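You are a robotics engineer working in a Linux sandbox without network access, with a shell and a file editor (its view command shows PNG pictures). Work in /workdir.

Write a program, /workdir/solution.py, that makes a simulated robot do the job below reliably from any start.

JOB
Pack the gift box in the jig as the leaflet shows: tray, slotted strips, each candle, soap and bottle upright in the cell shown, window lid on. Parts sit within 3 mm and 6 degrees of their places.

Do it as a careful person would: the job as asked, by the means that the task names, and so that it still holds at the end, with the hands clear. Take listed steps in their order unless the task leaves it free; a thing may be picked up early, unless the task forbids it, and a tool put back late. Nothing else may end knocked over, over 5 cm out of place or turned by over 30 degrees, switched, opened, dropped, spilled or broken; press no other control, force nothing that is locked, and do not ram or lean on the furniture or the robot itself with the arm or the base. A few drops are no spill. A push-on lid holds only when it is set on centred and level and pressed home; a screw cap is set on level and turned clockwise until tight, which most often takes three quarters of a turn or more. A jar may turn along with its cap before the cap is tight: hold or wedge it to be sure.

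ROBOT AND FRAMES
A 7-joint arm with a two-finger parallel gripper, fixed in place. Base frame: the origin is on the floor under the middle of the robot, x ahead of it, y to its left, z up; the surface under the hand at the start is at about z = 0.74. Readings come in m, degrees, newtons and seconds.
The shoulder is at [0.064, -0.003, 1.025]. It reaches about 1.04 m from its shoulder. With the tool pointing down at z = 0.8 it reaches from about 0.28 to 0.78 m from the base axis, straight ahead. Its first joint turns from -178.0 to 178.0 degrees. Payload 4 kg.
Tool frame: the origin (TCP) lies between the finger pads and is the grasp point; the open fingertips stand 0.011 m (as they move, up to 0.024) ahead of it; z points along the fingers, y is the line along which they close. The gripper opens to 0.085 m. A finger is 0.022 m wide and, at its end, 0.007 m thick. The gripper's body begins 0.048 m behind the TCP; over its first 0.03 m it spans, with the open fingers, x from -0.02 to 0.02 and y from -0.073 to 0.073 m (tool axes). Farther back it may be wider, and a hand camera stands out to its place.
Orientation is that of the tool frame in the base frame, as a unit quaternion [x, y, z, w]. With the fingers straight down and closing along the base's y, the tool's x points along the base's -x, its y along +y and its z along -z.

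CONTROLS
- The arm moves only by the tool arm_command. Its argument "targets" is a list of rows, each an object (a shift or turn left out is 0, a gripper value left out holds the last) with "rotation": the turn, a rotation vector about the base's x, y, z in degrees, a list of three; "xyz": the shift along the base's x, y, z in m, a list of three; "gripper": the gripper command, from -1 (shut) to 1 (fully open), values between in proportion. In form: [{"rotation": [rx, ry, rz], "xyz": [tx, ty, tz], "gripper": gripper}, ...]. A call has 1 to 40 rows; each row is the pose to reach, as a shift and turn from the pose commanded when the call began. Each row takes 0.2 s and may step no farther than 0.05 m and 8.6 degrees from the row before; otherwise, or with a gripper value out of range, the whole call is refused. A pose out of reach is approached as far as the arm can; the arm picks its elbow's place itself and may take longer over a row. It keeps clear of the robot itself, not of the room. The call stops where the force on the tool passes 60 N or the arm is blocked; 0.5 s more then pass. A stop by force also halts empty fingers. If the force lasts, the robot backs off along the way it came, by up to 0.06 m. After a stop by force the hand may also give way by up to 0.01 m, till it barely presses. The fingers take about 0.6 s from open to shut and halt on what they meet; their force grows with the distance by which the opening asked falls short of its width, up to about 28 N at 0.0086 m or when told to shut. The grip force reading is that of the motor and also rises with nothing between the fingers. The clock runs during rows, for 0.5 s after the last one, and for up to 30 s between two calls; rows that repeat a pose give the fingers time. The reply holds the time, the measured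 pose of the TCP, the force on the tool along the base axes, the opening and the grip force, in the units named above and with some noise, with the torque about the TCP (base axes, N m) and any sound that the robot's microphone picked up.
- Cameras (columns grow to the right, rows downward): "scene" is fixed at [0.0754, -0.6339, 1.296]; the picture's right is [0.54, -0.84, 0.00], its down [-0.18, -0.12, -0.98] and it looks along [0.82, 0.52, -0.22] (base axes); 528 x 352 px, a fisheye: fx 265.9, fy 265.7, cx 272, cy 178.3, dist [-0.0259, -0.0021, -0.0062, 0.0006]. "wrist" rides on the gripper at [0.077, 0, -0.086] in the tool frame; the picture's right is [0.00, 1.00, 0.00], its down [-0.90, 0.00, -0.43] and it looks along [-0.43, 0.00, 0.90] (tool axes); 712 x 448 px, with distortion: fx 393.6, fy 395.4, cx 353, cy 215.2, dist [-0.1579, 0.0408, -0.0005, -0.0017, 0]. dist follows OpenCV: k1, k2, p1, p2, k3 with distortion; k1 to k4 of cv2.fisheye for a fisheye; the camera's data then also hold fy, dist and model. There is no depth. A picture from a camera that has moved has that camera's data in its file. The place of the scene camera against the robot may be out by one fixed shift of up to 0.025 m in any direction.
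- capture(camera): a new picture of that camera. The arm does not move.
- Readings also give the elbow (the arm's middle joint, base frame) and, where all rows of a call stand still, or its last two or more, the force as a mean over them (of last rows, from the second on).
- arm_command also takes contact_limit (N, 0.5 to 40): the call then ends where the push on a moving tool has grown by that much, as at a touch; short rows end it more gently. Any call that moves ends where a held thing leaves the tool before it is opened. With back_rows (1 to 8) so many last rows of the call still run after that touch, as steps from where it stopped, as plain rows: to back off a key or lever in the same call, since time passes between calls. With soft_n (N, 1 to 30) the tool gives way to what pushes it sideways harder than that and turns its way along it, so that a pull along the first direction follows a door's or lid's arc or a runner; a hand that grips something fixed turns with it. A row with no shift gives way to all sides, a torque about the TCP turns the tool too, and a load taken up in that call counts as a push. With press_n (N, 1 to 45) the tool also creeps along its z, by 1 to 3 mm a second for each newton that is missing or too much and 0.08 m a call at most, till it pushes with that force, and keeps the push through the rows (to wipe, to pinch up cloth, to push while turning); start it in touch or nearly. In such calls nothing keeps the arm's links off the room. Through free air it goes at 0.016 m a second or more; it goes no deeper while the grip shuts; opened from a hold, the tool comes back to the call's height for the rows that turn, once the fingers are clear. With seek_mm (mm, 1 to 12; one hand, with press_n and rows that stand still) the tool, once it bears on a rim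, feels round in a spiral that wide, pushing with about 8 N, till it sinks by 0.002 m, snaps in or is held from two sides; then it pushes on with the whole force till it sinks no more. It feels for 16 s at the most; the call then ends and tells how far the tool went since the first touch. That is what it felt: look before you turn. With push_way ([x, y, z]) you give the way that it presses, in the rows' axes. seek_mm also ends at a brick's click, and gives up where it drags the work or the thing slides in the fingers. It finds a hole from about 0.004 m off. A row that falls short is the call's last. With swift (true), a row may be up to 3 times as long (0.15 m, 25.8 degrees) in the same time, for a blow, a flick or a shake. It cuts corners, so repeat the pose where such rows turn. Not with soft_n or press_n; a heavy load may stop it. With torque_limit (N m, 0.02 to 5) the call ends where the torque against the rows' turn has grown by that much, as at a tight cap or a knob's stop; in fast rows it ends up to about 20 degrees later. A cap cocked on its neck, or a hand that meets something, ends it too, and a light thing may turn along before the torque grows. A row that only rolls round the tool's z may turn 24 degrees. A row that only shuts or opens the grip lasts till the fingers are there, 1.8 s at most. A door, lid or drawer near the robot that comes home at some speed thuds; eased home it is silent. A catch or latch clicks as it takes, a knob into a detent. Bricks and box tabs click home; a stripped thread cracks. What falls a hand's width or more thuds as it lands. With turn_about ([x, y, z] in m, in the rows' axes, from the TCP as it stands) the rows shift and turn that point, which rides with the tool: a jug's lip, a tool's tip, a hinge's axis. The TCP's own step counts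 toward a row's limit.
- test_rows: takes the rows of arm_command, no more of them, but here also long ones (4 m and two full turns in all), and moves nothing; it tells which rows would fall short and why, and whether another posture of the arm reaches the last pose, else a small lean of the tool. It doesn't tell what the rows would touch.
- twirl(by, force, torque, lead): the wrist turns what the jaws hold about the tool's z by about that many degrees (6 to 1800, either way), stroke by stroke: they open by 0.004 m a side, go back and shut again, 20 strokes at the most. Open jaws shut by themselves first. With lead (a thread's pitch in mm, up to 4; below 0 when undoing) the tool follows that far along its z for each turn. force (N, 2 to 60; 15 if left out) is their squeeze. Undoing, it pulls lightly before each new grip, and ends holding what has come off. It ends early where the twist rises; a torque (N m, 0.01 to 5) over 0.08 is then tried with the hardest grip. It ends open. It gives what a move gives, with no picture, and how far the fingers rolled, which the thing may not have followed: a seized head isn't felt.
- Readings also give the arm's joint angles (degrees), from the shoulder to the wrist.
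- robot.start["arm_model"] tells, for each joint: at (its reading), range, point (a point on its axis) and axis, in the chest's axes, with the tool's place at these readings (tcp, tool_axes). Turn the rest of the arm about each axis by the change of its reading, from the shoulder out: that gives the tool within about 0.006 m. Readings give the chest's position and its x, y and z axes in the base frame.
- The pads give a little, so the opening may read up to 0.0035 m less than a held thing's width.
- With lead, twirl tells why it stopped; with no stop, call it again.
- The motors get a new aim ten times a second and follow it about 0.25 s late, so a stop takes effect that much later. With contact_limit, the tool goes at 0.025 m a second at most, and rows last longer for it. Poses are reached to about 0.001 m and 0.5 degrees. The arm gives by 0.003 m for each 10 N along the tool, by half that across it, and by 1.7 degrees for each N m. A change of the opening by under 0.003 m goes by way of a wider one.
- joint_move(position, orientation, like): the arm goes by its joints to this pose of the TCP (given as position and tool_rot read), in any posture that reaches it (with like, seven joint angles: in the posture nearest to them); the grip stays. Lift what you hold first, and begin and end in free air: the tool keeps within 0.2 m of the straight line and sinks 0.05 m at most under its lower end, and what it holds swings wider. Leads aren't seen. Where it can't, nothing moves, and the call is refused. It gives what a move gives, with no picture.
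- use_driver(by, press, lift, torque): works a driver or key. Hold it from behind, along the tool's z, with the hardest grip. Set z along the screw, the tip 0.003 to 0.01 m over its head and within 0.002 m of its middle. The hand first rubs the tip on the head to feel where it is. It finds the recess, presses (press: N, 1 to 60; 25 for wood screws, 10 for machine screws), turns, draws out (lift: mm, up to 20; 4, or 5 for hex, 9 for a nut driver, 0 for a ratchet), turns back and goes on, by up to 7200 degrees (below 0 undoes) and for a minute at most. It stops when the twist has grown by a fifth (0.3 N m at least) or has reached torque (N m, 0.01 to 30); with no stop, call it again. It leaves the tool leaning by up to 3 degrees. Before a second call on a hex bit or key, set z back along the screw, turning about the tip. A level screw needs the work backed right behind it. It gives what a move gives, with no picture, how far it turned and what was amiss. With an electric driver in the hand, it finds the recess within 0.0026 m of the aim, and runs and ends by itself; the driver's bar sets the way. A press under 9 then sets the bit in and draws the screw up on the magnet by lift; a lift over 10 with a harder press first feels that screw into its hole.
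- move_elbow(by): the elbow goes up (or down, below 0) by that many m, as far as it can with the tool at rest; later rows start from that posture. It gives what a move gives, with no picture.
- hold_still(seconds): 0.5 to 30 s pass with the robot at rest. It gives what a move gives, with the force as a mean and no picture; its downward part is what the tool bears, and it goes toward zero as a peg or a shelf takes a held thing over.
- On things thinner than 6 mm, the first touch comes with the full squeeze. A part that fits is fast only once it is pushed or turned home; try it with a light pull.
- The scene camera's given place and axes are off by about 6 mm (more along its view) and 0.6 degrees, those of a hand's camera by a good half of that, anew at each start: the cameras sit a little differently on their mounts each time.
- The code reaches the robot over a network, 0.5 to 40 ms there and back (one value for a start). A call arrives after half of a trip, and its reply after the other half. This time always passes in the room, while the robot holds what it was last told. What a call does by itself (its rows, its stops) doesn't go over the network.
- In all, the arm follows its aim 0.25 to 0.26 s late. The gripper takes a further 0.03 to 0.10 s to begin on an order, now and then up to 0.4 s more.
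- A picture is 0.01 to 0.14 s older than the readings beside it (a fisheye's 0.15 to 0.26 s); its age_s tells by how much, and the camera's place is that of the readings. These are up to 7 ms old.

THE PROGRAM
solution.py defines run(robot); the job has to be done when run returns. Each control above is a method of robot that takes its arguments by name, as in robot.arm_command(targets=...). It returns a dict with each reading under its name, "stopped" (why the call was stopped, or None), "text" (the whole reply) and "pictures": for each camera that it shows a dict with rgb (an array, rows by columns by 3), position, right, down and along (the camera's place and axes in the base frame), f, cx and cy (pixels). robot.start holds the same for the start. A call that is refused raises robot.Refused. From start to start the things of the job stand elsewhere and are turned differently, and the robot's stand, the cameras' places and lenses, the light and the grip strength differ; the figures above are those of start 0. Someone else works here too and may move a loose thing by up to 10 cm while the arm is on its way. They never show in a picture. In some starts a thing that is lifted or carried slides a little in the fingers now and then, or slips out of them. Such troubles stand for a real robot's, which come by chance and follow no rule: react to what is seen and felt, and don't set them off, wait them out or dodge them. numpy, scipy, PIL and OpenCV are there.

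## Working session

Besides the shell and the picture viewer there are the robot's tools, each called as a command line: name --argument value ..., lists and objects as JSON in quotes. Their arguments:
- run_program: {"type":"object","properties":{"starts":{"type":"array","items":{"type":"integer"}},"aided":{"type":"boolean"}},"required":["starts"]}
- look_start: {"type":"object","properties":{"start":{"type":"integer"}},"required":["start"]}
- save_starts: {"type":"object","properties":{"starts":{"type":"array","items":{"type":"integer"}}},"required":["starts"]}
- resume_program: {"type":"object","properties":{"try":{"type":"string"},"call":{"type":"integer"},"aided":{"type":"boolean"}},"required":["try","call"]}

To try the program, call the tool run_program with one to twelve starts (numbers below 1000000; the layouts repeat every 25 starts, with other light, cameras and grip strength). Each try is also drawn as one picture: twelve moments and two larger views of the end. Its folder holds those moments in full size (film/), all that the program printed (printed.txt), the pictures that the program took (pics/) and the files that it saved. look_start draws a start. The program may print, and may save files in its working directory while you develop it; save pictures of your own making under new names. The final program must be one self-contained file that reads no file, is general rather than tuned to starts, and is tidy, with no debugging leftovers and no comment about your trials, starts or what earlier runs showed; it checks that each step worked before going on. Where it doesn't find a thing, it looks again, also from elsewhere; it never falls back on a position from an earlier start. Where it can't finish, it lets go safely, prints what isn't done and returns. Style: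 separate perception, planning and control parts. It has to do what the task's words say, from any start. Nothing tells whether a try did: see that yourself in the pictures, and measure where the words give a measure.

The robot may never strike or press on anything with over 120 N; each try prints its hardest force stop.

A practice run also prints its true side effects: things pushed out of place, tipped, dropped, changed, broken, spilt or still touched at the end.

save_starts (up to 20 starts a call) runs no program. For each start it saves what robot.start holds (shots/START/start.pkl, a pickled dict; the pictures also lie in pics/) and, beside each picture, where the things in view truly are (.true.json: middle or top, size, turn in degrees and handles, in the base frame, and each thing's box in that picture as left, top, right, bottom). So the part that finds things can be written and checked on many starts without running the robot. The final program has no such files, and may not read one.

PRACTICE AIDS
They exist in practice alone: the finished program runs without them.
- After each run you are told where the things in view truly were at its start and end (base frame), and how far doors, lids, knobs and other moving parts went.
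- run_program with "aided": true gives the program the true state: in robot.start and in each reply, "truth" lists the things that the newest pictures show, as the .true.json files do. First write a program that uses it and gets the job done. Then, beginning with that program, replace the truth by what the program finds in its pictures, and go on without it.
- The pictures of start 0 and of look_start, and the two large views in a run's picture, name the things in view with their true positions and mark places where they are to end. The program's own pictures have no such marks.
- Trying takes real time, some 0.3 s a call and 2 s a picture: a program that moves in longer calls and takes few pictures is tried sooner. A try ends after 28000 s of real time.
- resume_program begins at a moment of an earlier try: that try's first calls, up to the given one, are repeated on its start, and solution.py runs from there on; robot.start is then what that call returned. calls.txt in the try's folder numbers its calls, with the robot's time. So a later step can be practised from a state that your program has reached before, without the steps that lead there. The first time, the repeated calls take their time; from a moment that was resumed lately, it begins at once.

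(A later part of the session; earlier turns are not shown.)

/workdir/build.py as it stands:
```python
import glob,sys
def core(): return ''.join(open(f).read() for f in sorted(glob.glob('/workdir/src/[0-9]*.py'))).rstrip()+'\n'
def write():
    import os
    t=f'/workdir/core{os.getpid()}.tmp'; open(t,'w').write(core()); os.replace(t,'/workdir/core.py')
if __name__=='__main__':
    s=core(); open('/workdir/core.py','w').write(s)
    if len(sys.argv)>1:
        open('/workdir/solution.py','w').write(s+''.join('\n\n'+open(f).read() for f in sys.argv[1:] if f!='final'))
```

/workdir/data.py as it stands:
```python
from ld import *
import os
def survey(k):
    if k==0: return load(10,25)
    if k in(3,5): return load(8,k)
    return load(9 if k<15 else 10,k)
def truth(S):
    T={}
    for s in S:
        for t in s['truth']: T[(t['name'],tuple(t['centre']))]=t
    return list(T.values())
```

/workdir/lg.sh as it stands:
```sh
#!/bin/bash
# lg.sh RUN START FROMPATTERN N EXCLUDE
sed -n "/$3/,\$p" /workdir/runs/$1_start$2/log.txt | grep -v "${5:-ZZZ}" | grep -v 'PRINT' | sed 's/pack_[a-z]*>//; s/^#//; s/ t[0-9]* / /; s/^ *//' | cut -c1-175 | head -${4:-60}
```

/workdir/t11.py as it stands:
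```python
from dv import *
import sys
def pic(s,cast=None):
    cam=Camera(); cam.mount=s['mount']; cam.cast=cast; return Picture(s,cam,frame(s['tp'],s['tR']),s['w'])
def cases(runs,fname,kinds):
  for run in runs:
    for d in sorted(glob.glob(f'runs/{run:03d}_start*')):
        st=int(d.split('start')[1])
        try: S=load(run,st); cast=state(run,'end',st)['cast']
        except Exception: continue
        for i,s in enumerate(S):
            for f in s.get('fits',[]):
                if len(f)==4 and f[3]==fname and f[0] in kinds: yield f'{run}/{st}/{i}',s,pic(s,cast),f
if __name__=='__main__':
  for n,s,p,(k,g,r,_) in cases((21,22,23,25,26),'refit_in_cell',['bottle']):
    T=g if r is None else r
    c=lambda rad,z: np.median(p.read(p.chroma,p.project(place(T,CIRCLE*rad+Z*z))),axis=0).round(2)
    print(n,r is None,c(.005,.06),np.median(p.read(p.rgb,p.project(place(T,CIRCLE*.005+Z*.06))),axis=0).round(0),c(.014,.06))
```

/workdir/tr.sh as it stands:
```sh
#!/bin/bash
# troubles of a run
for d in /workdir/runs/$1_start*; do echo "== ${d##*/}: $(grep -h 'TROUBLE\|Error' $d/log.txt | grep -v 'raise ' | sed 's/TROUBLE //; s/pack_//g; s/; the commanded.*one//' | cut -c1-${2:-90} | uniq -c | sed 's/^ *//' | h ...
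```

run_program --starts '[0,3,4,5]' --aided true

```text
start 0: the program ran to its end; ended at 662 s after 462 calls; force stops 0; side effects: none; picture: runs/030_start0/film.png
truly, at the start (base frame, m): kraft tray middle [0.694, -0.23, 0.766], turned -82.0 degrees; long strip middle [0.505, 0.479, 0.762], turned -92.0 degrees; long strip middle [0.538, 0.478, 0.762], turned -92.0 degrees; short strip middle [0.406, 0.482, 0.762], turned -92.0 degrees; short strip middle [0.439, 0.481, 0.762], turned -92.0 degrees; short strip middle [0.472, 0.48, 0.762], turned -92.0 degrees; green candle middle [0.552, -0.036, 0.77], turned 55.0 degrees; oil bottle middle [0.39, -0.304, 0.776], turned -119.0 degrees; pink soap middle [0.499, -0.154, 0.773], turned 57.0 degrees; green candle middle [0.518, -0.381, 0.766], turned -50.0 degrees; oil bottle middle [0.454, -0.22, 0.776], turned -3.0 degrees; pink soap middle [0.397, 0.216, 0.767], turned 58.0 degrees; green candle middle [0.361, -0.231, 0.769], turned -121.0 degrees; oil bottle middle [0.404, -0.378, 0.77], turned 72.0 degrees; pink soap middle [0.738, -0.001, 0.759], turned 179.0 degrees; green candle middle [0.408, -0.152, 0.772], turned -90.0 degrees
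truly, at the end (base frame, m): kraft tray middle [0.58, 0.139, 0.774], turned -90.0 degrees; long strip middle [0.554, 0.14, 0.776], turned -90.0 degrees; long strip middle [0.607, 0.139, 0.776], turned -90.0 degrees; short strip middle [0.581, 0.086, 0.776], turned 179.0 degrees; short strip middle [0.581, 0.139, 0.776], turned 180.0 degrees; short strip middle [0.581, 0.192, 0.776], turned 180.0 degrees; green candle middle [0.581, 0.113, 0.784], turned 70.0 degrees; oil bottle middle [0.58, 0.06, 0.788], turned -74.0 degrees; pink soap middle [0.634, 0.218, 0.785], turned 102.0 degrees; green candle middle [0.634, 0.166, 0.784], turned 25.0 degrees; oil bottle middle [0.528, 0.166, 0.788], turned 41.0 degrees; pink soap middle [0.581, 0.166, 0.785], turned 13.0 degrees; green candle middle [0.527, 0.06, 0.784], turned -77.0 degrees; oil bottle middle [0.581, 0.219, 0.788], turned 151.0 degrees; pink soap middle [0.527, 0.113, 0.785], turned 57.0 degrees; green candle middle [0.527, 0.22, 0.784], turned -44.0 degrees
The gift box is packed.

start 3: the program ran to its end; ended at 582 s after 401 calls; force stops 0; side effects: none; picture: runs/030_start3/film.png
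truly, at the start (base frame, m): kraft tray middle [0.66, 0.276, 0.766], turned -26.0 degrees; long strip middle [0.033, 0.605, 0.762], turned -47.0 degrees; long strip middle [0.057, 0.628, 0.762], turned -47.0 degrees; short strip middle [-0.04, 0.538, 0.762], turned -47.0 degrees; short strip middle [-0.016, 0.56, 0.762], turned -47.0 degrees; short strip middle [0.009, 0.583, 0.762], turned -47.0 degrees; green candle middle [0.557, -0.049, 0.766], turned -172.0 degrees; oil bottle middle [0.381, 0.059, 0.773], turned -137.0 degrees; pink soap middle [0.39, 0.137, 0.773], turned -38.0 degrees; green candle middle [0.47, -0.02, 0.77], turned 128.0 degrees; oil bottle middle [0.359, 0.241, 0.774], turned 173.0 degrees; pink soap middle [0.476, 0.151, 0.773], turned -125.0 degrees; green candle middle [0.303, 0.138, 0.769], turned 22.0 degrees; oil bottle middle [0.6, 0.021, 0.77], turned -79.0 degrees; pink soap middle [0.157, 0.338, 0.767], turned -17.0 degrees; green candle middle [0.229, 0.282, 0.766], turned 101.0 degrees
truly, at the end (base frame, m): kraft tray middle [0.312, 0.438, 0.774], turned -45.0 degrees; long strip middle [0.293, 0.419, 0.776], turned -45.0 degrees; long strip middle [0.331, 0.457, 0.776], turned -45.0 degrees; short strip middle [0.35, 0.4, 0.776], turned -135.0 degrees; short strip middle [0.312, 0.438, 0.776], turned -135.0 degrees; short strip middle [0.275, 0.476, 0.776], turned -135.0 degrees; green candle middle [0.219, 0.457, 0.784], turned -113.0 degrees; oil bottle middle [0.256, 0.421, 0.788], turned -78.0 degrees; pink soap middle [0.294, 0.532, 0.785], turned 7.0 degrees; green candle middle [0.332, 0.419, 0.784], turned -127.0 degrees; oil bottle middle [0.368, 0.381, 0.788], turned -173.0 degrees; pink soap middle [0.406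, 0.42, 0.785], turned -96.0 degrees; green candle middle [0.33, 0.344, 0.784], turned -7.0 degrees; oil bottle middle [0.369, 0.458, 0.788], turned -37.0 degrees; pink soap middle [0.294, 0.382, 0.785], turned -76.0 degrees; green candle middle [0.331, 0.494, 0.784], turned 131.0 degrees
The gift box is packed.

start 4: the program ran to its end; ended at 537 s after 379 calls; force stops 0; side effects: none; picture: runs/030_start4/film.png
truly, at the start (base frame, m): kraft tray middle [0.708, 0.371, 0.766], turned -132.0 degrees; long strip middle [0.078, 0.639, 0.762], turned -41.0 degrees; long strip middle [0.1, 0.664, 0.762], turned -41.0 degrees; short strip middle [0.013, 0.565, 0.762], turned -41.0 degrees; short strip middle [0.035, 0.59, 0.762], turned -41.0 degrees; short strip middle [0.056, 0.615, 0.762], turned -41.0 degrees; green candle middle [0.349, 0.233, 0.769], turned 177.0 degrees; oil bottle middle [0.299, 0.288, 0.77], turned -165.0 degrees; pink soap middle [0.646, 0.016, 0.767], turned -123.0 degrees; green candle middle [0.395, 0.163, 0.772], turned -20.0 degrees; oil bottle middle [0.2, 0.289, 0.77], turned 113.0 degrees; pink soap middle [0.572, 0.492, 0.767], turned -159.0 degrees; green candle middle [0.431, 0.091, 0.77], turned -132.0 degrees; oil bottle middle [0.703, 0.148, 0.773], turned -149.0 degrees; pink soap middle [0.21, 0.392, 0.767], turned 179.0 degrees; green candle middle [0.603, -0.028, 0.766], turned -126.0 degrees
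truly, at the end (base frame, m): kraft tray middle [0.347, 0.473, 0.774], turned -45.0 degrees; long strip middle [0.328, 0.455, 0.776], turned -45.0 degrees; long strip middle [0.365, 0.492, 0.776], turned -45.0 degrees; short strip middle [0.384, 0.436, 0.776], turned -135.0 degrees; short strip middle [0.347, 0.473, 0.776], turned -135.0 degrees; short strip middle [0.309, 0.511, 0.776], turned -135.0 degrees; green candle middle [0.253, 0.493, 0.784], turned -155.0 degrees; oil bottle middle [0.403, 0.492, 0.788], turned -167.0 degrees; pink soap middle [0.328, 0.492, 0.785], turned -78.0 degrees; green candle middle [0.366, 0.529, 0.784], turned 10.0 degrees; oil bottle middle [0.291, 0.53, 0.788], turned 114.0 degrees; pink soap middle [0.328, 0.417, 0.785], turned -161.0 degrees; green candle middle [0.365, 0.38, 0.784], turned -133.0 degrees; oil bottle middle [0.29, 0.454, 0.788], turned -89.0 degrees; pink soap middle [0.329, 0.568, 0.785], turned 179.0 degrees; green candle middle [0.364, 0.454, 0.784], turned -66.0 degrees
The gift box is packed.

start 5: the program ran to its end; ended at 509 s after 357 calls; force stops 0; side effects: none; picture: runs/030_start5/film.png
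truly, at the start (base frame, m): kraft tray middle [0.677, 0.334, 0.766], turned -46.0 degrees; long strip middle [0.103, 0.681, 0.762], turned -51.0 degrees; long strip middle [0.129, 0.701, 0.762], turned -51.0 degrees; short strip middle [0.026, 0.618, 0.762], turned -51.0 degrees; short strip middle [0.052, 0.639, 0.762], turned -51.0 degrees; short strip middle [0.078, 0.66, 0.762], turned -51.0 degrees; green candle middle [0.239, 0.399, 0.766], turned -60.0 degrees; oil bottle middle [0.541, 0.251, 0.776], turned -95.0 degrees; pink soap middle [0.603, 0.215, 0.773], turned -46.0 degrees; green candle middle [0.636, 0.167, 0.772], turned 44.0 degrees; oil bottle middle [0.434, 0.152, 0.774], turned -158.0 degrees; pink soap middle [0.596, 0.519, 0.767], turned -67.0 degrees; green candle middle [0.777, 0.147, 0.766], turned 64.0 degrees; oil bottle middle [0.611, 0.065, 0.774], turned -167.0 degrees; pink soap middle [0.424, 0.277, 0.773], turned 0.0 degrees; green candle middle [0.341, 0.327, 0.766], turned 143.0 degrees
truly, at the end (base frame, m): kraft tray middle [0.384, 0.507, 0.774], turned -45.0 degrees; long strip middle [0.366, 0.488, 0.776], turned -45.0 degrees; long strip middle [0.404, 0.526, 0.776], turned -45.0 degrees; short strip middle [0.423, 0.469, 0.776], turned -135.0 degrees; short strip middle [0.385, 0.507, 0.776], turned -135.0 degrees; short strip middle [0.348, 0.544, 0.776], turned -135.0 degrees; green candle middle [0.292, 0.525, 0.784], turned -75.0 degrees; oil bottle middle [0.442, 0.524, 0.788], turned -65.0 degrees; pink soap middle [0.367, 0.524, 0.785], turned -31.0 degrees; green candle middle [0.404, 0.488, 0.784], turned 133.0 degrees; oil bottle middle [0.443, 0.45, 0.788], turned -126.0 degrees; pink soap middle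 [0.367, 0.451, 0.785], turned -98.0 degrees; green candle middle [0.403, 0.413, 0.784], turned 64.0 degrees; oil bottle middle [0.328, 0.562, 0.788], turned -108.0 degrees; pink soap middle [0.367, 0.601, 0.785], turned 32.0 degrees; green candle middle [0.404, 0.562, 0.784], turned -171.0 degrees
The gift box is packed.
```

```bash
cd /workdir && ./tr.sh 030 130 10; cat mock.log | tr '\n' ';'; cat t18.py; cat tt.py
```

```text
== 030_start0: 1 the fingers missed the soap | good>fetch>take|1 the candle does not stand in its cell | check_goods>centre_good|
== 030_start3: 1 a move ended early (stopped in row 8: the held thing left the tool) | tray>carry>bring>travel|1 a move ended early (stopped in row 17: the held thing left the tool) | good>carry>bring>travel|1 a move ended early (stopped in row 10: the held thing left the tool) | good>carry>bring>travel|
== 030_start4: 
== 030_start5: 
4 ok 241 391;5 ok 256 427;6 ok 226 365;7 ok 242 396;8 ok 242 391;9 ok 242 391;10 ok 241 393;11 ok 226 361;12 ok 242 396;13 ok 242 397;14 ok 241 394;15 ok 241 389;16 ok 227 365;17 ok 242 394;18 ok 241 391;19 ok 241 391;20 ok 226 363;21 ok 242 398;22 ok 242 393;23 ok 241 399;24 ok 242 392;from t11 import *
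def centre(p,s,x,z,w):
    # lateral offset of the middle between two edges near y=+-w
    ys=np.arange(-w-.003,w+.003,.00005); out=[]
    v=sum(p.read(p.logs,p.project(place(p.tool,np.column_stack([np.full_like(ys,x+d),ys,np.full_like(ys,z)])))) for d in np.linspace(-.003,.003,7))/7
    g=norm(v[4:]-v[:-4]); y=ys[2:-2]; n=int(round(2*w/.00005))
    sc=np.array([max(np.sqrt(g[i]*g[i+k]) for k in range(n-4,n+5) if i+k<len(g)) for i in range(len(g)-n)])
    sc=np.convolve(sc,np.ones(7),'same'); i=sc.argmax(); return (y[i]+w)*1000
last=None
for n,s,p,(k,g,r,_) in cases((21,22,23,24,25,26),'refit_held',['long','short']):
    G=inverse(p.tool)@g; L=STRIP_LENGTH[k]/2
    pts=[place(G,(L-d,0,.036)) for d in (.006,.025,.045)]
    key=n.rsplit('/',1)[0]
    if key!=last: print(key,'mount',(s['mount']*[1e3,1e3,1e3,1,1,1]).round(2)); last=key; c=0
    c+=1
    if c<4: print('   ',k,[round(centre(p,s,q[0],q[2],.0015),2).item() for q in pts])
"tt.py RUN START [kinds]: estimate minus truth, in jig axes"
from dv import *
import sys
NM={'tray':'kraft tray','long':'long strip','short':'short strip','candle':'green candle','soap':'pink soap','bottle':'oil bottle','lid':'window lid'}
def errs(run,start):
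    for i,s in enumerate(load(run,start)):
        for k,g,r,name in s.get('fits',[]):
            if k not in NM or not s['truth']: continue
            p=Part(k,g if r is None else r); T=[t for t in s['truth'] if NM[k].split()[-1] in t['name'] and (k not in STRIP_LENGTH or k in t['name'])]
            if not T: continue
            t=min(T,key=lambda t:norm(p.middle-t['centre']))
            yield i,s,k,name,r,(p.middle-t['centre'])@s['jig'][:3,:3]*1000,t,p
if __name__=='__main__':
    for i,s,k,name,r,e,t,p in errs(int(sys.argv[1]),int(sys.argv[2])):
        if not sys.argv[3:] or k in sys.argv[3:]: print(i,s['tag'].split('>')[-1],name,k,'NONE' if r is None else '',e.round(1),'true',(local(s['jig'],t['centre'])*1000).round(1),'tilt',t['tilt'],round(tilt(p.pose),1))
```

View /workdir/runs/030_start0/film.png

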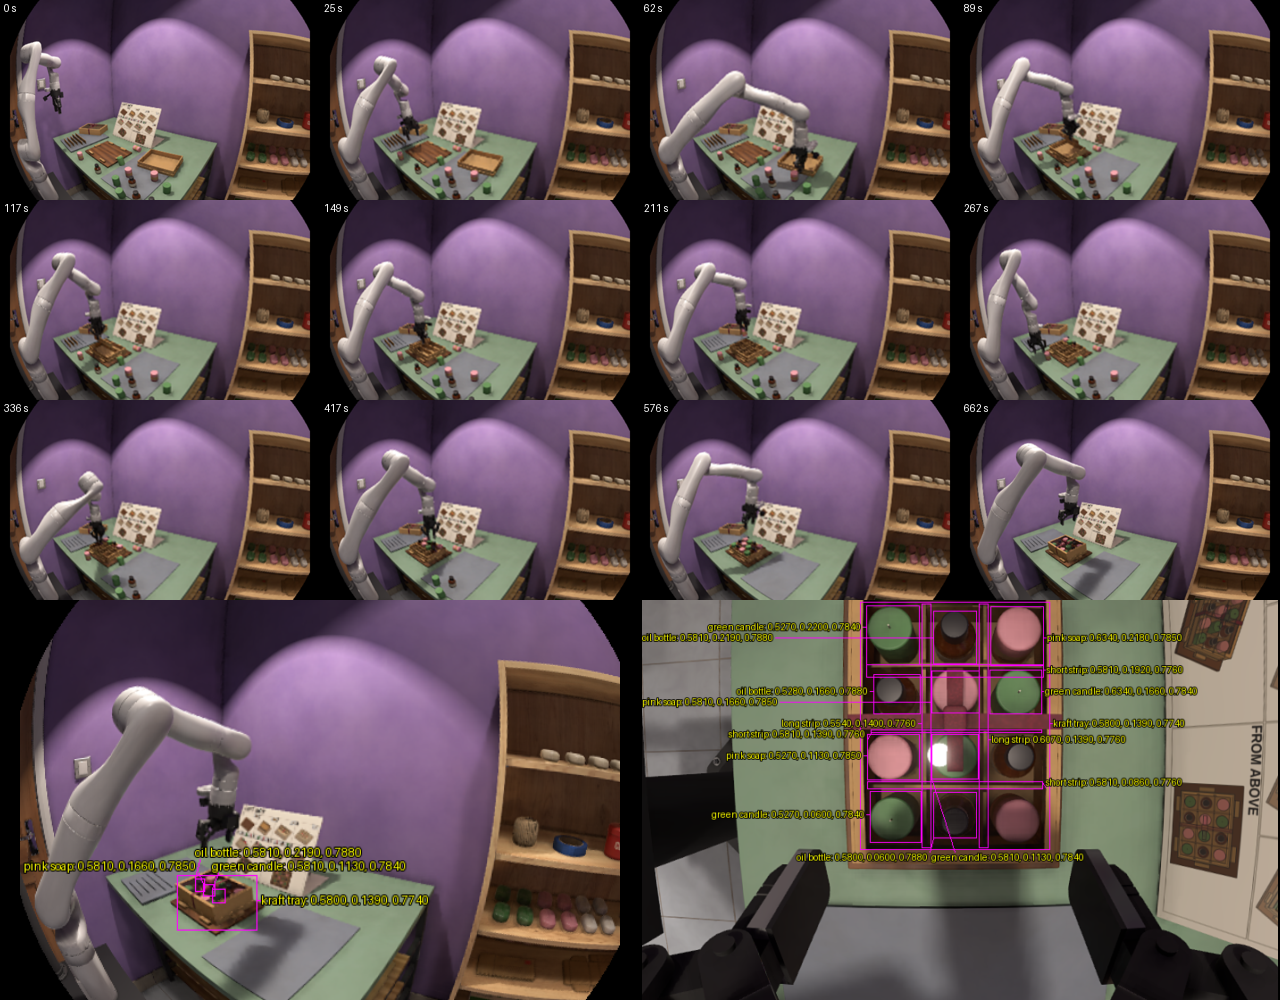

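```bash
cd /workdir && grep -n 'TROUBLE' runs/030_start0/log.txt; n=$(grep -n 'fingers missed' runs/030_start0/log.txt | head -1 | cut -d: -f1); sed -n "$((n-12)),$((n+32))p" runs/030_start0/log.txt | sed 's/pack_[a-z]*>//; s/^#//; s/ t[0-9]* / /; s/^ *//' | cut -c1-175
```

```text
252:TROUBLE the fingers missed the soap | pack_good>fetch>take
549:TROUBLE the candle does not stand in its cell | check_goods>centre_good
183 PIC 37 pack_good
refit_rim tray [-0.8 1.3 -0.2] yaw 0.03 lean [0.1 0.02] moved [0.1 0.1 -0.1] [0. -0. 0.] 0.90/226 0.90/226
refit_in_cell bottle [25.7 54.9 3.8] yaw 0.03 lean [0.1 0.02] moved [-0. 0.6 -0. ] [0. -0. -0.] 1.00/36 0.75/15
CHECKPOINT s14 183 real 455
184 fetch>travel n8 e[-4.1 -1.9 0.6] 0.3 p[-73.5 -184.9 126.3] F[-0.1 0.7 -0.8] M[-0.02 0.05 0.03] w56.8 
185 PIC 38 fetch>spot
refit soap [-78. -181. -10.1] yaw 135.16 lean [-0.02 -0.01] moved [1.3 0.7 -0.2] [-1. 0.5 -0. ] 0.75/82 0.70/77
TAKE soap [-78. -181. -10.1] yaw 135.16 lean [-0.02 -0.01] tilt 0 w38/56 lift0 slant0
186 fetch>take n3 e[-1.2 -0.4 0.2] 0.3 p[-77.4 -182.1 79.6] F[0.8 0.9 -0.1] M[0.04 -0.04 -0.02] w56.8 
187 fetch>take>feel n6 e[-0.8 -0.4 -2. ] 0.4 p[-77.7 -181.8 53.8] F[0.9 -0.3 -0.1] M[-0. -0. 0.02] w56.8 STOP row 6: touch 
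188 fetch>take n1 e[0. 0. -0.5] 0.2 p[-77.7 -181.8 57.5] F[0.9 0. -1. ] M[-0.01 0.04 -0. ] w56.8 
189 fetch>take>grip n1 e[-0.1 -0.1 -0.5] 0.2 p[-77.7 -181.9 57.5] F[-0.5 0.6 -0.1] M[-0.03 -0. -0.03] w0.3 
TROUBLE the fingers missed the soap | fetch>take
PRINT Setback while filling row 1, column 4: the fingers missed the soap.
190 recover>back_off>feel n5 e[-0.1 0.3 -0.4] 0.0 p[-77.3 -181.7 97.9] F[0.4 -0.4 0.3] M[-0.01 -0.03 -0.02] w0.3 
191 recover>seek>travel n11 e[0.6 3.3 0.3] 0.4 p[-152.9 -208.9 297.7] F[0.5 0.7 0.3] M[0.03 -0.02 -0.02] w85.2 
192 PIC 39 recover>seek
193 recover>seek>travel n14 e[-0.1 -0.7 0. ] 0.5 p[-8.4 -290.9 278.5] F[0.6 -0.6 -0.2] M[-0.03 -0.01 0.02] w85.2 
194 PIC 40 recover>seek
195 recover>seek>travel n14 e[0.1 0.7 -0.5] 0.5 p[-19.6 -127.9 298.6] F[0. -0.9 -0.1] M[0.05 -0. -0.02] w85.2 
196 PIC 41 recover>seek
find_part soap [-38.8 -142.4 -15.5] yaw 90.16 lean [0. -0.] moved [-0.8 -55.3 -5.3] [-0.1 0.1 -45.1] 0.30/96 0.37/118 0.32/115 0.31/110 0.26/90 0.30/103
197 recover>seek>travel n4 e[1.8 0.6 2. ] 0.5 p[-12.5 -124.4 192.6] F[-0.2 0.1 -0.8] M[0.02 0.02 -0.01] w85.2 
198 PIC 42 recover>seek
199 recover>seek>travel n13 e[-1.3 -0. -0.1] 0.5 p[-7.8 -208. 182.9] F[-0.2 -0.2 -0.9] M[-0.01 -0.03 -0. ] w85.2 
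200 PIC 43 recover>seek
201 recover>seek>travel n13 e[0.6 0.1 1.2] 0.3 p[-68.7 -150.5 193.6] F[-0.8 0.7 -0.3] M[-0.03 0.02 0.03] w85.2 
202 PIC 44 recover>seek
find_part soap [-38.7 -142.9 -15.8] yaw 90.16 lean [0.01 -0. ] moved [-1.2 -55.1 -5.6] [-0.1 0.1 -45.1] 0.26/80 0.32/98 0.37/115 0.31/85 0.25/85 0.25/87
203 recover>measure_tray>measure_jig>travel n7 e[-0.7 1.1 1.7] 0.3 p[71.4 2.3 169.9] F[0.2 0.1 0.1] M[-0.01 -0.05 -0. ] w85.2 
204 PIC 45 recover>measure_tray>measure_jig
refit_jig jig [-0. -0. -0.] yaw 0.00 lean [0. 0.] moved [-0. -0. -0.] [0. 0. 0.] 0.97/90
refit tray [-0.6 0.9 -0.2] yaw 0.05 lean [0.18 -0.16] moved [-0.6 0.9 -0.2] [0.2 -0.2 0.1] 0.00/0 0.98/159 0.64/159 0.64/159
205 fetch>travel n10 e[0.7 -2.5 1.3] 0.5 p[418.1 -23.8 127.5] F[0.7 -0.6 0.8] M[-0.01 0. -0.02] w55.8 
206 PIC 46 fetch>spot
refit soap [420.7 -22. -8.1] yaw 135.16 lean [-0. -0.01] moved [0.4 0.1 0.1] [0.4 -0.3 -0. ] 0.81/92 0.74/84
TAKE soap [420.7 -22. -8.1] yaw 135.16 lean [-0. -0.01] tilt 0 w38/56 lift0 slant0
207 fetch>take n3 e[0.1 0.8 1.4] 0.6 p[421.2 -21.4 80.5] F[-0.6 0.4 -0.4] M[0. 0.03 0.03] w55.8 
208 fetch>take>feel n6 e[-0.2 0.8 -0.3] 0.6 p[421.4 -21.6 54.2] F[0.6 -0.1 0.7] M[-0.01 -0.02 -0.02] w55.8 
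209 fetch>take>settle n1 e[0.1 -0.4 -0.2] 0.4 p[420.5 -22.2 54.1] F[-0.7 -0.4 0.1] M[0.01 0.01 0. ] w55.8 
210 fetch>take>grip n1 e[0.2 -0.6 0.6] 0.7 p[419.9 -22.5 53.5] F[0.1 0.3 0.4] M[-0. -0.03 0.02] w37.4 
211 carry>bring>travel n14 e[1. 1.5 2.4] 0.6 p[78.2 55.7 138.8] F[-0. 0.3 1. ] M[-0.03 -0. -0. ] w37.4 
212 PIC 47 carry
refit_held soap [78.4 55.2 76.3] yaw 164.56 lean [-0.01 0.44] moved [-0.3 0.2 0.2] [-0. -0.1 -0. ] 0.70/62 0.73/64 0.81/67 0.87/73 0.66/58
refit_rim tray [-0.7 1.3 -0. ] yaw -0.13 lean [0.02 0.05] moved [-0.1 0.4 -0. ] [0. 0. -0.2] 0.91/157 0.91/157
```

```bash
cd /workdir && ./lg.sh 030 0 'CHECKPOINT s23' 60 'travel'; sed -i 's/cases((21,22,23,24,25,26)/cases(tuple(map(int,sys.argv[1:]))/' t18.py; python3 t18.py 30
```

```text
CHECKPOINT s23 359 real 880
361 PIC 80 check_goods>measure_tray>measure_jig
refit_jig jig [0.2 -0.1 0. ] yaw -0.11 lean [-0. 0.] moved [0.2 -0.1 0. ] [-0. 0. -0.1] 1.00/101
refit tray [-0.7 1. 0.1] yaw 0.04 lean [0.57 -0.07] moved [-0.7 1. 0.1] [0.6 -0.1 0. ] 0.00/0 0.89/141 0.59/141 0.59/141
refit_in_cell soap None 0.50/1
refit_in_cell candle [-27.1 54. 4. ] yaw 0.04 lean [-0. 0.] moved [0.1 0. -0. ] [-0. 0. -0.] 0.85/22
refit_in_cell bottle [26. 54.4 4. ] yaw 0.04 lean [-0. 0.] moved [0.3 0.3 -0. ] [-0. 0. -0.] 1.00/36 0.80/16
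refit_in_cell soap [80.3 54.3 4. ] yaw 0.04 lean [-0. -0.] moved [1.5 0.2 0. ] [-0. -0. 0.] 1.00/24
refit_in_cell bottle None 0.00/0 0.00/0
refit_in_cell soap [-27.4 1.8 4. ] yaw 0.04 lean [0. -0.] moved [-0.2 0.8 -0. ] [0. -0. -0.] 1.00/28
refit_in_cell candle [27.8 -0.9 4. ] yaw 0.04 lean [0. 0.] moved [2. -1.9 -0. ] [0. 0. -0.] 0.64/23
refit_in_cell bottle [78.7 0.8 4. ] yaw 0.04 lean [-0. -0.] moved [-0.1 -0.2 -0. ] [-0. -0. -0.] 1.00/36 0.75/15
refit_in_cell candle None 1.00/7
refit_in_cell bottle [-27.6 -51.1 4. ] yaw 0.04 lean [0. -0.] moved [-0.4 1. -0. ] [0. -0. -0.] 1.00/36 0.80/16
refit_in_cell soap [25.9 -53. 4. ] yaw 0.04 lean [-0. 0.] moved [0.1 -1. -0. ] [-0. 0. -0.] 1.00/28
refit_in_cell candle [78.1 -51.9 4. ] yaw 0.04 lean [0. 0.] moved [-0.7 0.1 0. ] [0. 0. 0.] 1.00/26
363 PIC 81 check_goods
refit_rim tray [-1. 0.8 -0. ] yaw 0.11 lean [-0.04 0. ] moved [-0.3 -0.2 -0. ] [-0. 0. 0.1] 0.97/235 0.97/235
refit_in_cell soap [-80.6 55.4 4. ] yaw 0.11 lean [-0.04 0. ] moved [-0. 1.7 0. ] [-0. 0. 0.] 0.89/25
TAKE soap [-80.6 55.4 4. ] yaw 135.11 lean [-0.04 0. ] tilt 0 w38/56 lift0 slant0
365 check_goods>centre_good>nudge>take n3 e[1. 1.3 1.6] 0.4 p[-80.3 57.1 92.3] F[-0.8 -0.3 0.3] M[0.05 0.04 0.03] w56.2 
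366 check_goods>centre_good>nudge>take>feel n6 e[1.1 1.8 -0.2] 0.4 p[-80.1 57.5 66.1] F[0.1 -0.9 -0.1] M[0.02 -0.01 0.01] w56.2 
367 check_goods>centre_good>nudge>take>settle n1 e[-0.3 -1.2 0.6] 0.2 p[-81.1 54.8 65.3] F[0.4 0.4 0.1] M[-0.01 -0.01 0.05] w56.2 
368 check_goods>centre_good>nudge>take>grip n1 e[-0.4 0.2 -0.2] 0.1 p[-80.7 54.7 65.5] F[0.8 -0.1 -0.4] M[0.01 0.01 -0.02] w37.5 
369 check_goods>centre_good>nudge>set_down>feel n1 e[-0.6 0.3 -0.5] 0.2 p[-79.9 53.5 69.8] F[-0.7 -0.1 0.3] M[-0.02 0.04 -0. ] w37.5 
370 check_goods>centre_good>nudge>set_down>feel n3 e[0.6 0.2 -6.1] 0.5 p[-80.8 54.2 65.4] F[-0.6 -0.8 -1. ] M[0.01 0.01 -0.03] w37.5 STOP row 3: touch 
371 check_goods>centre_good>nudge>release>grip n1 e[-0.1 0.1 0. ] 0.0 p[-80.7 54.2 65.4] F[0.1 -0.4 -0.3] M[-0.01 0.01 -0.01] w46.6 
372 check_goods>centre_good>nudge>release n4 e[0.2 -1.1 1. ] 0.0 p[-81.7 53.5 139.4] F[0.1 0.4 0.3] M[0.04 -0.04 0.01] w46.6 
373 PIC 82 check_goods>centre_good
refit_rim tray [-1.6 1.2 -0. ] yaw 0.17 lean [-0.02 0. ] moved [-0.6 0.4 -0. ] [0. 0. 0.1] 0.89/89 0.89/89
refit_in_cell soap [-80.7 54.6 4. ] yaw 0.17 lean [-0.02 0. ] moved [0.6 0.6 0. ] [-0. -0. 0.] 1.00/26
375 PIC 83 check_goods
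refit_rim tray [-0.8 0.8 0. ] yaw 0.12 lean [-0.06 0.03] moved [0.9 -0.4 0.1] [-0. 0. -0.1] 0.94/237 0.94/237
refit_in_cell bottle [-81.2 -1. 4.1] yaw 0.12 lean [-0.06 0.03] moved [-1. -1.6 -0. ] [-0. 0. -0.] 0.64/23 0.58/15
TAKE bottle [-81.2 -1. 4.1] yaw 135.12 lean [-0.06 0.03] tilt 0 w22/40 lift0 slant0
377 check_goods>centre_good>nudge>take n3 e[1.6 -1.1 1.3] 0.4 p[-83.1 -0.6 100. ] F[0.4 -0.6 0.4] M[0.03 -0. 0.01] w39.3 
378 check_goods>centre_good>nudge>take>feel n6 e[0.7 0.7 1. ] 0.3 p[-81.2 0. 72.3] F[1.2 0.5 0.8] M[-0.01 -0.03 -0.04] w39.3 
379 check_goods>centre_good>nudge>take>grip n1 e[-0.1 0.1 0. ] 0.0 p[-81.1 0. 72.3] F[-0.9 -0.1 -0.9] M[-0.01 -0.01 -0.01] w22.8 
380 check_goods>centre_good>nudge>set_down>feel n1 e[-0.2 -1.2 -0.2] 0.3 p[-81.4 0.2 76.5] F[-1. 0.3 0.6] M[-0.01 0.01 0. ] w22.8 
381 check_goods>centre_good>nudge>set_down>settle n1 e[-0.1 0.3 -0.5] 0.2 p[-80.6 1.2 76.5] F[-0. -0.3 0.8] M[-0.01 -0.02 0. ] w22.8 
382 check_goods>centre_good>nudge>set_down>feel n3 e[-0.3 -0.1 -6.2] 0.2 p[-80.6 1. 72.5] F[0.4 0.1 0.5] M[0.01 0.01 -0.01] w22.8 STOP row 3: touch 
383 check_goods>centre_good>nudge>release>grip n1 e[-0.1 -0.1 0. ] 0.0 p[-80.6 0.9 72.5] F[0.4 -0.2 1. ] M[0.04 0.03 -0.02] w29.5 
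384 check_goods>centre_good>nudge>release n4 e[0.1 -1.6 -1.5] 0.2 p[-81.8 -0.1 149. ] F[0.3 0.3 0. ] M[-0.04 -0. -0. ] w29.5 
385 PIC 84 check_goods>centre_good
refit_rim tray [-1.3 1.1 0. ] yaw 0.15 lean [-0.04 -0.01] moved [-0.6 0.3 -0. ] [0. -0. 0.] 0.93/160 0.93/160
refit_in_cell bottle [-80.5 1.1 4. ] yaw 0.15 lean [-0.04 -0.01] moved [0.4 0.2 -0. ] [0. 0. -0.] 1.00/36 0.75/15
387 PIC 85 check_goods
refit_rim tray [-1. 1.1 0. ] yaw 0.08 lean [-0.09 -0.05] moved [0.3 -0. 0. ] [-0. -0. -0.1] 0.86/204 0.86/204
refit_in_cell candle None 0.50/16
TROUBLE the candle does not stand in its cell | check_goods>centre_good
388 recover>back_off>relax n1 e[-1.7 -1.9 0.3] 0.2 p[34.5 -61.6 125.7] F[0.6 -0.4 -0.1] M[0.01 0. 0.02] w85.3 
390 PIC 86 recover>seek
392 PIC 87 recover>seek
394 PIC 88 recover>seek
find_part candle [26.5 -0.2 2.3] yaw 90.27 lean [-0. -0.] moved [0.9 -1.3 -1.8] [0.1 -0. 90.2] 0.29/65 0.27/70 0.26/68 0.30/77 0.29/75 0.12/31
396 PIC 89 recover>seek
398 PIC 90 recover>seek
400 PIC 91 recover>seek
find_part candle [26.9 -0.2 2.7] yaw 90.27 lean [-0. 0.01] moved [1.3 -1.4 -1.4] [0.1 -0. 90.2] 0.26/67 0.26/68 0.21/47 0.23/51 0.25/65 0.26/66
402 PIC 92 recover>measure_tray>measure_jig
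30/0 mount [ 1.81  0.74  2.06 -0.09  0.4   0.04]
    long [-0.45, -0.65, -0.15]
    long [-0.4, -0.35, -0.4]
    short [-0.35, -0.4, -0.35]
30/3 mount [ 1.02  1.71  7.14 -0.39 -0.08  0.34]
    long [0.35, 0.4, 0.4]
    long [0.4, 0.45, 0.45]
    short [0.4, 0.4, 0.35]
30/4 mount [-1.86 -0.42  4.11  0.05 -0.18 -0.  ]
    long [-0.3, -0.25, -0.1]
    long [-0.25, -0.2, -0.1]
    short [-0.25, -0.6, -0.25]
30/5 mount [ 2.25 -1.01 -9.02 -0.1   0.29  0.13]
    long [-0.05, 0.1, -0.05]
    long [-0.0, 0.1, -0.05]
    short [-0.0, 0.15, 0.1]
```

```bash
cd /workdir && cat dv.py t11.py; ./lg.sh 030 0 '#402' 70 'travel' | cut -c1-150
```

```text
import build,os,pickle,time
build.write()
from core import *
import core
from data import *
np.set_printoptions(precision=4,suppress=True,linewidth=170)
def pics(S,cam=None):
    cam=cam or Camera(); out=[]
    for s in S:
        p=Picture(s,cam,frame(s['tp'],s['tR']),s['w']); p.tag=s['tag']; out.append(p)
    return out
def show(p,items=(),sc=1,mask=False,gain=1.3):
    im=cv2.resize(np.clip(p.rgb[...,::-1]*gain,0,255).astype(np.uint8),None,fx=sc,fy=sc,interpolation=cv2.INTER_CUBIC)
    if mask:
        cs,_=cv2.findContours(cv2.resize(p.free.astype(np.uint8),None,fx=sc,fy=sc,interpolation=0),cv2.RETR_LIST,cv2.CHAIN_APPROX_SIMPLE); cv2.drawContours(im,cs,-1,(255,255,0))
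    for pose,outline in items:
        for e in outline(local(pose,p.eye)):
            if not len(e.points): continue
            for u,v in p.project(place(pose,e.points)):
                if 0<=u<712 and 0<=v<448: cv2.circle(im,(int(((u+.5)*sc-.5)*16),int(((v+.5)*sc-.5)*16)),14,(0,255,255) if e.look=='bright' else (255,255,0),-1,cv2.LINE_AA,4)
    return im
def crop(im,p,X,r,sc=1):
    u,v=(p.project(np.array(X))*sc).astype(int); r=int(r*sc)
    return cv2.getRectSubPix(im,(2*r,2*r),(float(u),float(v)))
def scene(k):
    P=pics(survey(k)); f=f'/workdir/v/cal{k}.pkl'
    if os.path.exists(f): P[0].camera.mount,jig=pickle.load(open(f,'rb'))
    else:
        jig=calibrate_on_jig(find_jig(P[:1]),[p for p in P if p.tag in('first','jig')]).pose; pickle.dump((P[0].camera.mount,jig),open(f,'wb'))
    return P,jig
def ps(T): return f'{T[:3,3].round(4)} yaw {bearing(T[:3,0]):.2f} tilt {tilt(T):.2f}'
def dimfit(cases,deform,names,reach=0.002,pslack=None,prior=0.002):
    "cases: (pose,outline,pictures); deform(own,d)"
    n=len(names); N=np.eye(n)/prior**2; g=np.zeros(n); med=[]
    for pose,outline,P in cases:
        M=[(p,match_edges(p,pose,outline(local(pose,p.eye)),reach)) for p in P]; M=[(p,x) for p,x in M if x]
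        if not M: continue
        def res(v):
            T=nudged(pose,v[:6]); return np.concatenate([((p.project(place(T,deform(own,v[6:])))-px)*nn).sum(1)[ok] for p,(own,px,nn,ok) in M])
        v=np.zeros(6+n); r=res(v); J=np.column_stack([(res(v+1e-6*e)-r)/1e-6 for e in np.eye(6+n)]); w=1/(1+(r/0.8)**2)
        A=J.T@(J*w[:,None]); b=J.T@(w*r); A[:6,:6]+=np.diag(1/(pslack if pslack is not None else slack(5,5,5,3,3,3))**2); Ai=np.linalg.inv(A[:6,:6])
        N+=A[6:,6:]-A[6:,:6]@Ai@A[:6,6:]; g+=b[6:]-A[6:,:6]@Ai@b[:6]; med.append(np.median(np.abs(r)))
    C=np.linalg.inv(N); d=-C@g
    print(' '.join(f'{a} {x*1e3:+.2f}±{e*1e3:.2f}' for a,x,e in zip(names,d,np.sqrt(np.diag(C)))),'med',np.median(med).round(2)); return d
def sheet(run,idx,start=None,cols=2,sc=1.0,out='v/a.png',draw=True):
    S=load(run,start); ims=[]
    for i in idx:
        s=S[i]; cam=Camera(); cam.mount=s['mount']; p=Picture(s,cam,frame(s['tp'],s['tR']),s['w'])
        it=[(r if r is not None else g,jig_outline if k=="jig" else outline_of(k)) for k,g,r,*_ in s.get('fits',[])] if draw else []
        ims.append(lab(show(p,it),f'{i} {s["tag"]}'))
    mont(ims,out,cols,sc)
def state(run,name='end',start=None): return pickle.load(open(glob.glob(rdir(run,start)+f'/state_{name}*.pkl')[0],'rb'))
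from dv import *
import sys
def pic(s,cast=None):
    cam=Camera(); cam.mount=s['mount']; cam.cast=cast; return Picture(s,cam,frame(s['tp'],s['tR']),s['w'])
def cases(runs,fname,kinds):
  for run in runs:
    for d in sorted(glob.glob(f'runs/{run:03d}_start*')):
        st=int(d.split('start')[1])
        try: S=load(run,st); cast=state(run,'end',st)['cast']
        except Exception: continue
        for i,s in enumerate(S):
            for f in s.get('fits',[]):
                if len(f)==4 and f[3]==fname and f[0] in kinds: yield f'{run}/{st}/{i}',s,pic(s,cast),f
if __name__=='__main__':
  for n,s,p,(k,g,r,_) in cases((21,22,23,25,26),'refit_in_cell',['bottle']):
    T=g if r is None else r
    c=lambda rad,z: np.median(p.read(p.chroma,p.project(place(T,CIRCLE*rad+Z*z))),axis=0).round(2)
    print(n,r is None,c(.005,.06),np.median(p.read(p.rgb,p.project(place(T,CIRCLE*.005+Z*.06))),axis=0).round(0),c(.014,.06))
402 PIC 92 recover>measure_tray>measure_jig
refit_jig jig [-0.2 0.2 -0. ] yaw 0.12 lean [-0. -0.] moved [-0.2 0.2 -0. ] [-0. -0. 0.1] 0.88/100
refit tray [-1.1 0.9 -0. ] yaw 0.03 lean [-0.38 0.04] moved [-1.1 0.9 -0. ] [-0.4 0. 0. ] 0.20/18 0.95/169 0.48/128 0.66/179
404 PIC 93 fetch>spot
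refit candle None 0.47/40 0.47/40
TAKE candle [27.1 -0.5 2.7] yaw 45.15 lean [-0. 0.01] tilt 0 w38/56 lift0 slant0
405 fetch>take n3 e[1.8 -1. 0.1] 0.2 p[27.6 1.6 91.5] F[0.4 -0.5 -0.1] M[0.02 0.01 0.01] w55.8 
406 fetch>take>feel n6 e[1.5 0.6 -1.2] 0.2 p[28.5 0.2 64.8] F[0.7 -0.9 -0.3] M[0.01 -0. 0.01] w55.8 
407 fetch>take>grip n1 e[0.1 -0.2 -0.4] 0.0 p[28.4 0.4 65.2] F[0.2 1.3 0.7] M[-0.01 -0.03 0.05] w37.8 
409 PIC 94 carry
refit_held candle [25.5 1.4 79.6] yaw 44.94 lean [0.3 -0.27] moved [0. 0. 0.] [0. 0. 0.] 0.35/22 0.35/22 0.26/14 0.49/28 0.35/22
refit_rim tray [-1. 1.1 -0. ] yaw 0.05 lean [-0.04 -0.01] moved [0.1 0.3 -0. ] [-0. -0. 0.] 0.91/168 0.91/168
410 feel n3 e[0.7 -1.6 -1.5] 0.3 p[25.9 3.8 113.6] F[0.3 -0. 1.6] M[0.03 -0.01 0.01] w37.8 
411 set_down>feel n5 e[0.1 -0.3 -0.3] 0.2 p[26.4 2.5 70.4] F[0. 0.8 0.2] M[-0.03 -0.01 -0.04] w37.8 
412 set_down>feel n3 e[1.1 -1. -5. ] 0.2 p[26.6 3.7 65.1] F[-0.6 -0.4 -0.2] M[-0.01 -0.02 -0. ] w37.8 STOP row 3: touch 
413 set_down>settle n1 e[-0.6 0.7 -0.9] 0.4 p[26.6 1.6 69.6] F[0.7 0.3 1.3] M[-0.04 0.01 -0.03] w37.8 
414 set_down>feel n2 e[0.3 -0.4 -5.3] 0.4 p[26.4 2.7 65.4] F[0.3 0.1 0.2] M[-0.06 0.01 0.01] w37.8 STOP row 2: touch 
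415 release>grip n1 e[0. -0. 0.1] 0.5 p[26.4 2.7 65.3] F[0.5 -0.4 -0. ] M[-0.01 0.03 0.01] w46.4 
416 release n4 e[-1.3 1.9 -0.2] 0.6 p[26.8 0.4 140.6] F[-0.2 -0.1 -0.8] M[0.01 0.01 0.01] w46.4 
417 PIC 95 pack_good
refit_rim tray [-0.5 1.3 -0.1] yaw 0.10 lean [-0.04 -0.02] moved [0.5 0.1 -0.1] [-0. -0. 0.] 0.87/173 0.87/172
refit_in_cell candle [25.4 1.9 3.9] yaw 0.10 lean [-0.04 -0.02] moved [-0.6 0.6 0. ] [-0. -0. 0.] 1.00/26
419 PIC 96 check_goods>measure_tray>measure_jig
refit_jig jig [-0.1 -0.3 0. ] yaw 0.02 lean [-0. -0.] moved [-0.1 -0.3 0. ] [-0. -0. 0.] 0.98/118
refit tray [-1. 0.8 0.1] yaw 0.06 lean [-0.21 0.07] moved [-1. 0.8 0.1] [-0.2 0.1 0.1] 0.21/20 0.95/169 0.48/129 0.64/175
refit_in_cell soap [-80.3 54.9 4. ] yaw 0.06 lean [0. 0.] moved [0.3 1.1 0. ] [0. 0. 0.] 1.00/26
refit_in_cell candle [-27.4 54.1 4. ] yaw 0.06 lean [0. 0.] moved [0.1 0.3 -0. ] [-0. -0. -0.] 0.73/19
refit_in_cell bottle [25.6 54.2 4. ] yaw 0.06 lean [-0. 0.] moved [0.1 0.3 0. ] [-0. 0. 0.] 1.00/24 0.89/8
refit_in_cell soap None 0.00/0
refit_in_cell bottle [-80. 1.3 4. ] yaw 0.06 lean [-0. -0.] moved [0.5 0.5 -0. ] [-0. -0. -0.] 1.00/36 0.90/18
refit_in_cell soap [-27.5 2. 4. ] yaw 0.06 lean [0. 0.] moved [-0.1 1.2 -0. ] [0. -0. -0.] 1.00/24
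refit_in_cell candle [24.9 1.3 4. ] yaw 0.06 lean [0. 0.] moved [-0.7 0.5 -0. ] [-0. 0. -0.] 0.61/17
refit_in_cell bottle [78.2 0.9 4. ] yaw 0.06 lean [0. -0.] moved [-0.3 0. 0. ] [0. -0. 0.] 1.00/35 0.76/13
refit_in_cell candle [-81. -52.3 4. ] yaw 0.06 lean [0. -0.] moved [-0.6 -0.1 0. ] [0. -0. 0.] 0.77/20
refit_in_cell bottle [-28.1 -50.9 4. ] yaw 0.06 lean [0. 0.] moved [-0.6 1.3 -0. ] [0. 0. -0.] 1.00/36 0.82/18
refit_in_cell soap [25.8 -52.8 4. ] yaw 0.06 lean [0. 0.] moved [0.2 -0.7 -0. ] [0. 0. -0.] 1.00/28
refit_in_cell candle [77.8 -51.9 4. ] yaw 0.06 lean [0. 0.] moved [-0.8 0.2 -0. ] [0. 0. -0.] 0.85/22
421 PIC 97 check_goods
refit_rim tray [-0.6 1.2 -0.1] yaw -0.01 lean [-0.05 -0.04] moved [0.3 0.4 -0.1] [-0.1 -0. -0.1] 0.92/194 0.92/194
refit_in_cell soap [79.9 54.5 4. ] yaw -0.01 lean [-0.05 -0.03] moved [1.1 0.3 0. ] [0. 0. 0.] 1.00/28
CHECKPOINT s24 421 real 1012
423 PIC 98 fetch>spot
refit lid [-400. 137.3 -5.7] yaw -150.50 lean [-3.76 -3.04] moved [-0.2 0.5 -0.2] [0.1 0. 0. ] 0.95/74 0.99/163
TAKE lid [-400. 137.3 -5.7] yaw -150.50 lean [-3.76 -3.04] tilt 5 w18/85 lift0 slant41
424 fetch>take n3 e[-1.3 -1.3 0. ] 0.6 p[-394.8 138.9 99.8] F[-0.1 0.7 -0.1] M[0.01 -0.06 0.01] w85.0 
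425 fetch>take>feel n6 e[-2.9 -1.1 -0.8] 0.4 p[-393.5 137.3 71.4] F[-0.2 0.2 -0.7] M[0.02 -0. 0.03] w85.0 
426 fetch>take>settle n1 e[1.4 0.1 0.4] 0.2 p[-396.4 139.5 73. ] F[-0.1 -0.4 -0.1] M[0.02 -0.04 0.01] w85.0 
427 fetch>take>grip n1 e[2.4 0.6 -1.8] 0.4 p[-396.8 140.4 75.9] F[1.2 -0.8 -2.1] M[0.09 -0.07 0.02] w26.8 
429 fetch>put_down n3 e[-0.7 1.1 1.6] 0.3 p[-332.7 -76.5 109.8] F[0.1 0.3 1.2] M[-0.01 0.02 0. ] w26.4 
430 fetch>put_down>feel n8 e[14.5 -0.2 -13. ] 0.4 p[-333.3 -77.8 80.9] F[-0.5 0. -1.1] M[0.01 0.06 0.01] w26.4 STOP row 7: touch 
431 fetch>put_down>release>grip n1 e[-0.6 0.5 -0.6] 0.4 p[-332.4 -77.4 80.9] F[0.5 -0.3 -0.2] M[0.01 -0.01 -0. ] w85.5 
432 fetch>put_down>release n4 e[-0.1 1.1 1. ] 0.5 p[-333.8 -76.6 155.1] F[-0.5 -1.2 0.7] M[-0.01 -0.02 0.01] w85.5 
434 PIC 99 fetch>seek
436 PIC 100 fetch>seek
438 PIC 101 fetch>seek
find_part lid [-341.3 -76.4 -2.2] yaw -147.13 lean [0.28 0.02] moved [0.7 -0.1 -4.7] [0. 0. -10.5] 0.94/375 0.96/860
440 PIC 102 fetch>seek
442 PIC 103 fetch>seek
444 PIC 104 fetch>seek
find_part lid [-341.2 -76.4 -2.2] yaw -147.15 lean [0.14 -0.05] moved [0.6 -0. -4.7] [0.2 -0. -10.5] 0.83/255 0.89/602
446 PIC 105 fetch>spot
refit lid [-341. -76.8 -2.5] yaw -147.19 lean [0.1 0.06] moved [-0. 0.5 -0.3] [-0. -0.1 -0. ] 0.88/60 0.91/143
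TAKE lid [-341. -76.8 -2.5] yaw -147.19 lean [0.1 0.06] tilt 0 w18/45 lift0 slant0
447 fetch>take n3 e[-0.4 1. 0.1] 0.3 p[-341.1 -76. 102.8] F[1.7 -0.1 -0.6] M[-0.04 -0.01 -0.01] w45.1 
448 fetch>take>feel n6 e[0.1 0.7 -0.4] 0.2 p[-341.4 -76.4 75.3] F[-0.1 0.2 0.4] M[-0. 0.02 0.03] w45.1 
449 fetch>take>grip n1 e[0.1 -0.1 0.2] 0.0 p[-341.4 -76.5 75.1] F[-0.1 0.9 0.7] M[-0.01 0.01 -0.03] w18.0 
451 PIC 106 carry
refit_held lid [-1.9 2.4 94.8] yaw -179.83 lean [0.1 0.16] moved [0.1 0.5 0.7] [0. -0.2 0.1] 0.70/69 0.76/75 0.50/48 0.44/43 0.29/34
452 lower_onto n3 e[0.9 0.6 0.1] 0.3 p[-1.9 2.4 121.9] F[0.1 0.7 1.1] M[0.02 0.02 -0.04] w18.0 
453 lower_onto>settle n1 e[-0.8 -0.2 -0.4] 0.3 p[-0.4 1.7 122.4] F[0.3 0.2 0.3] M[0.01 0.01 0.03] w18.0 
```

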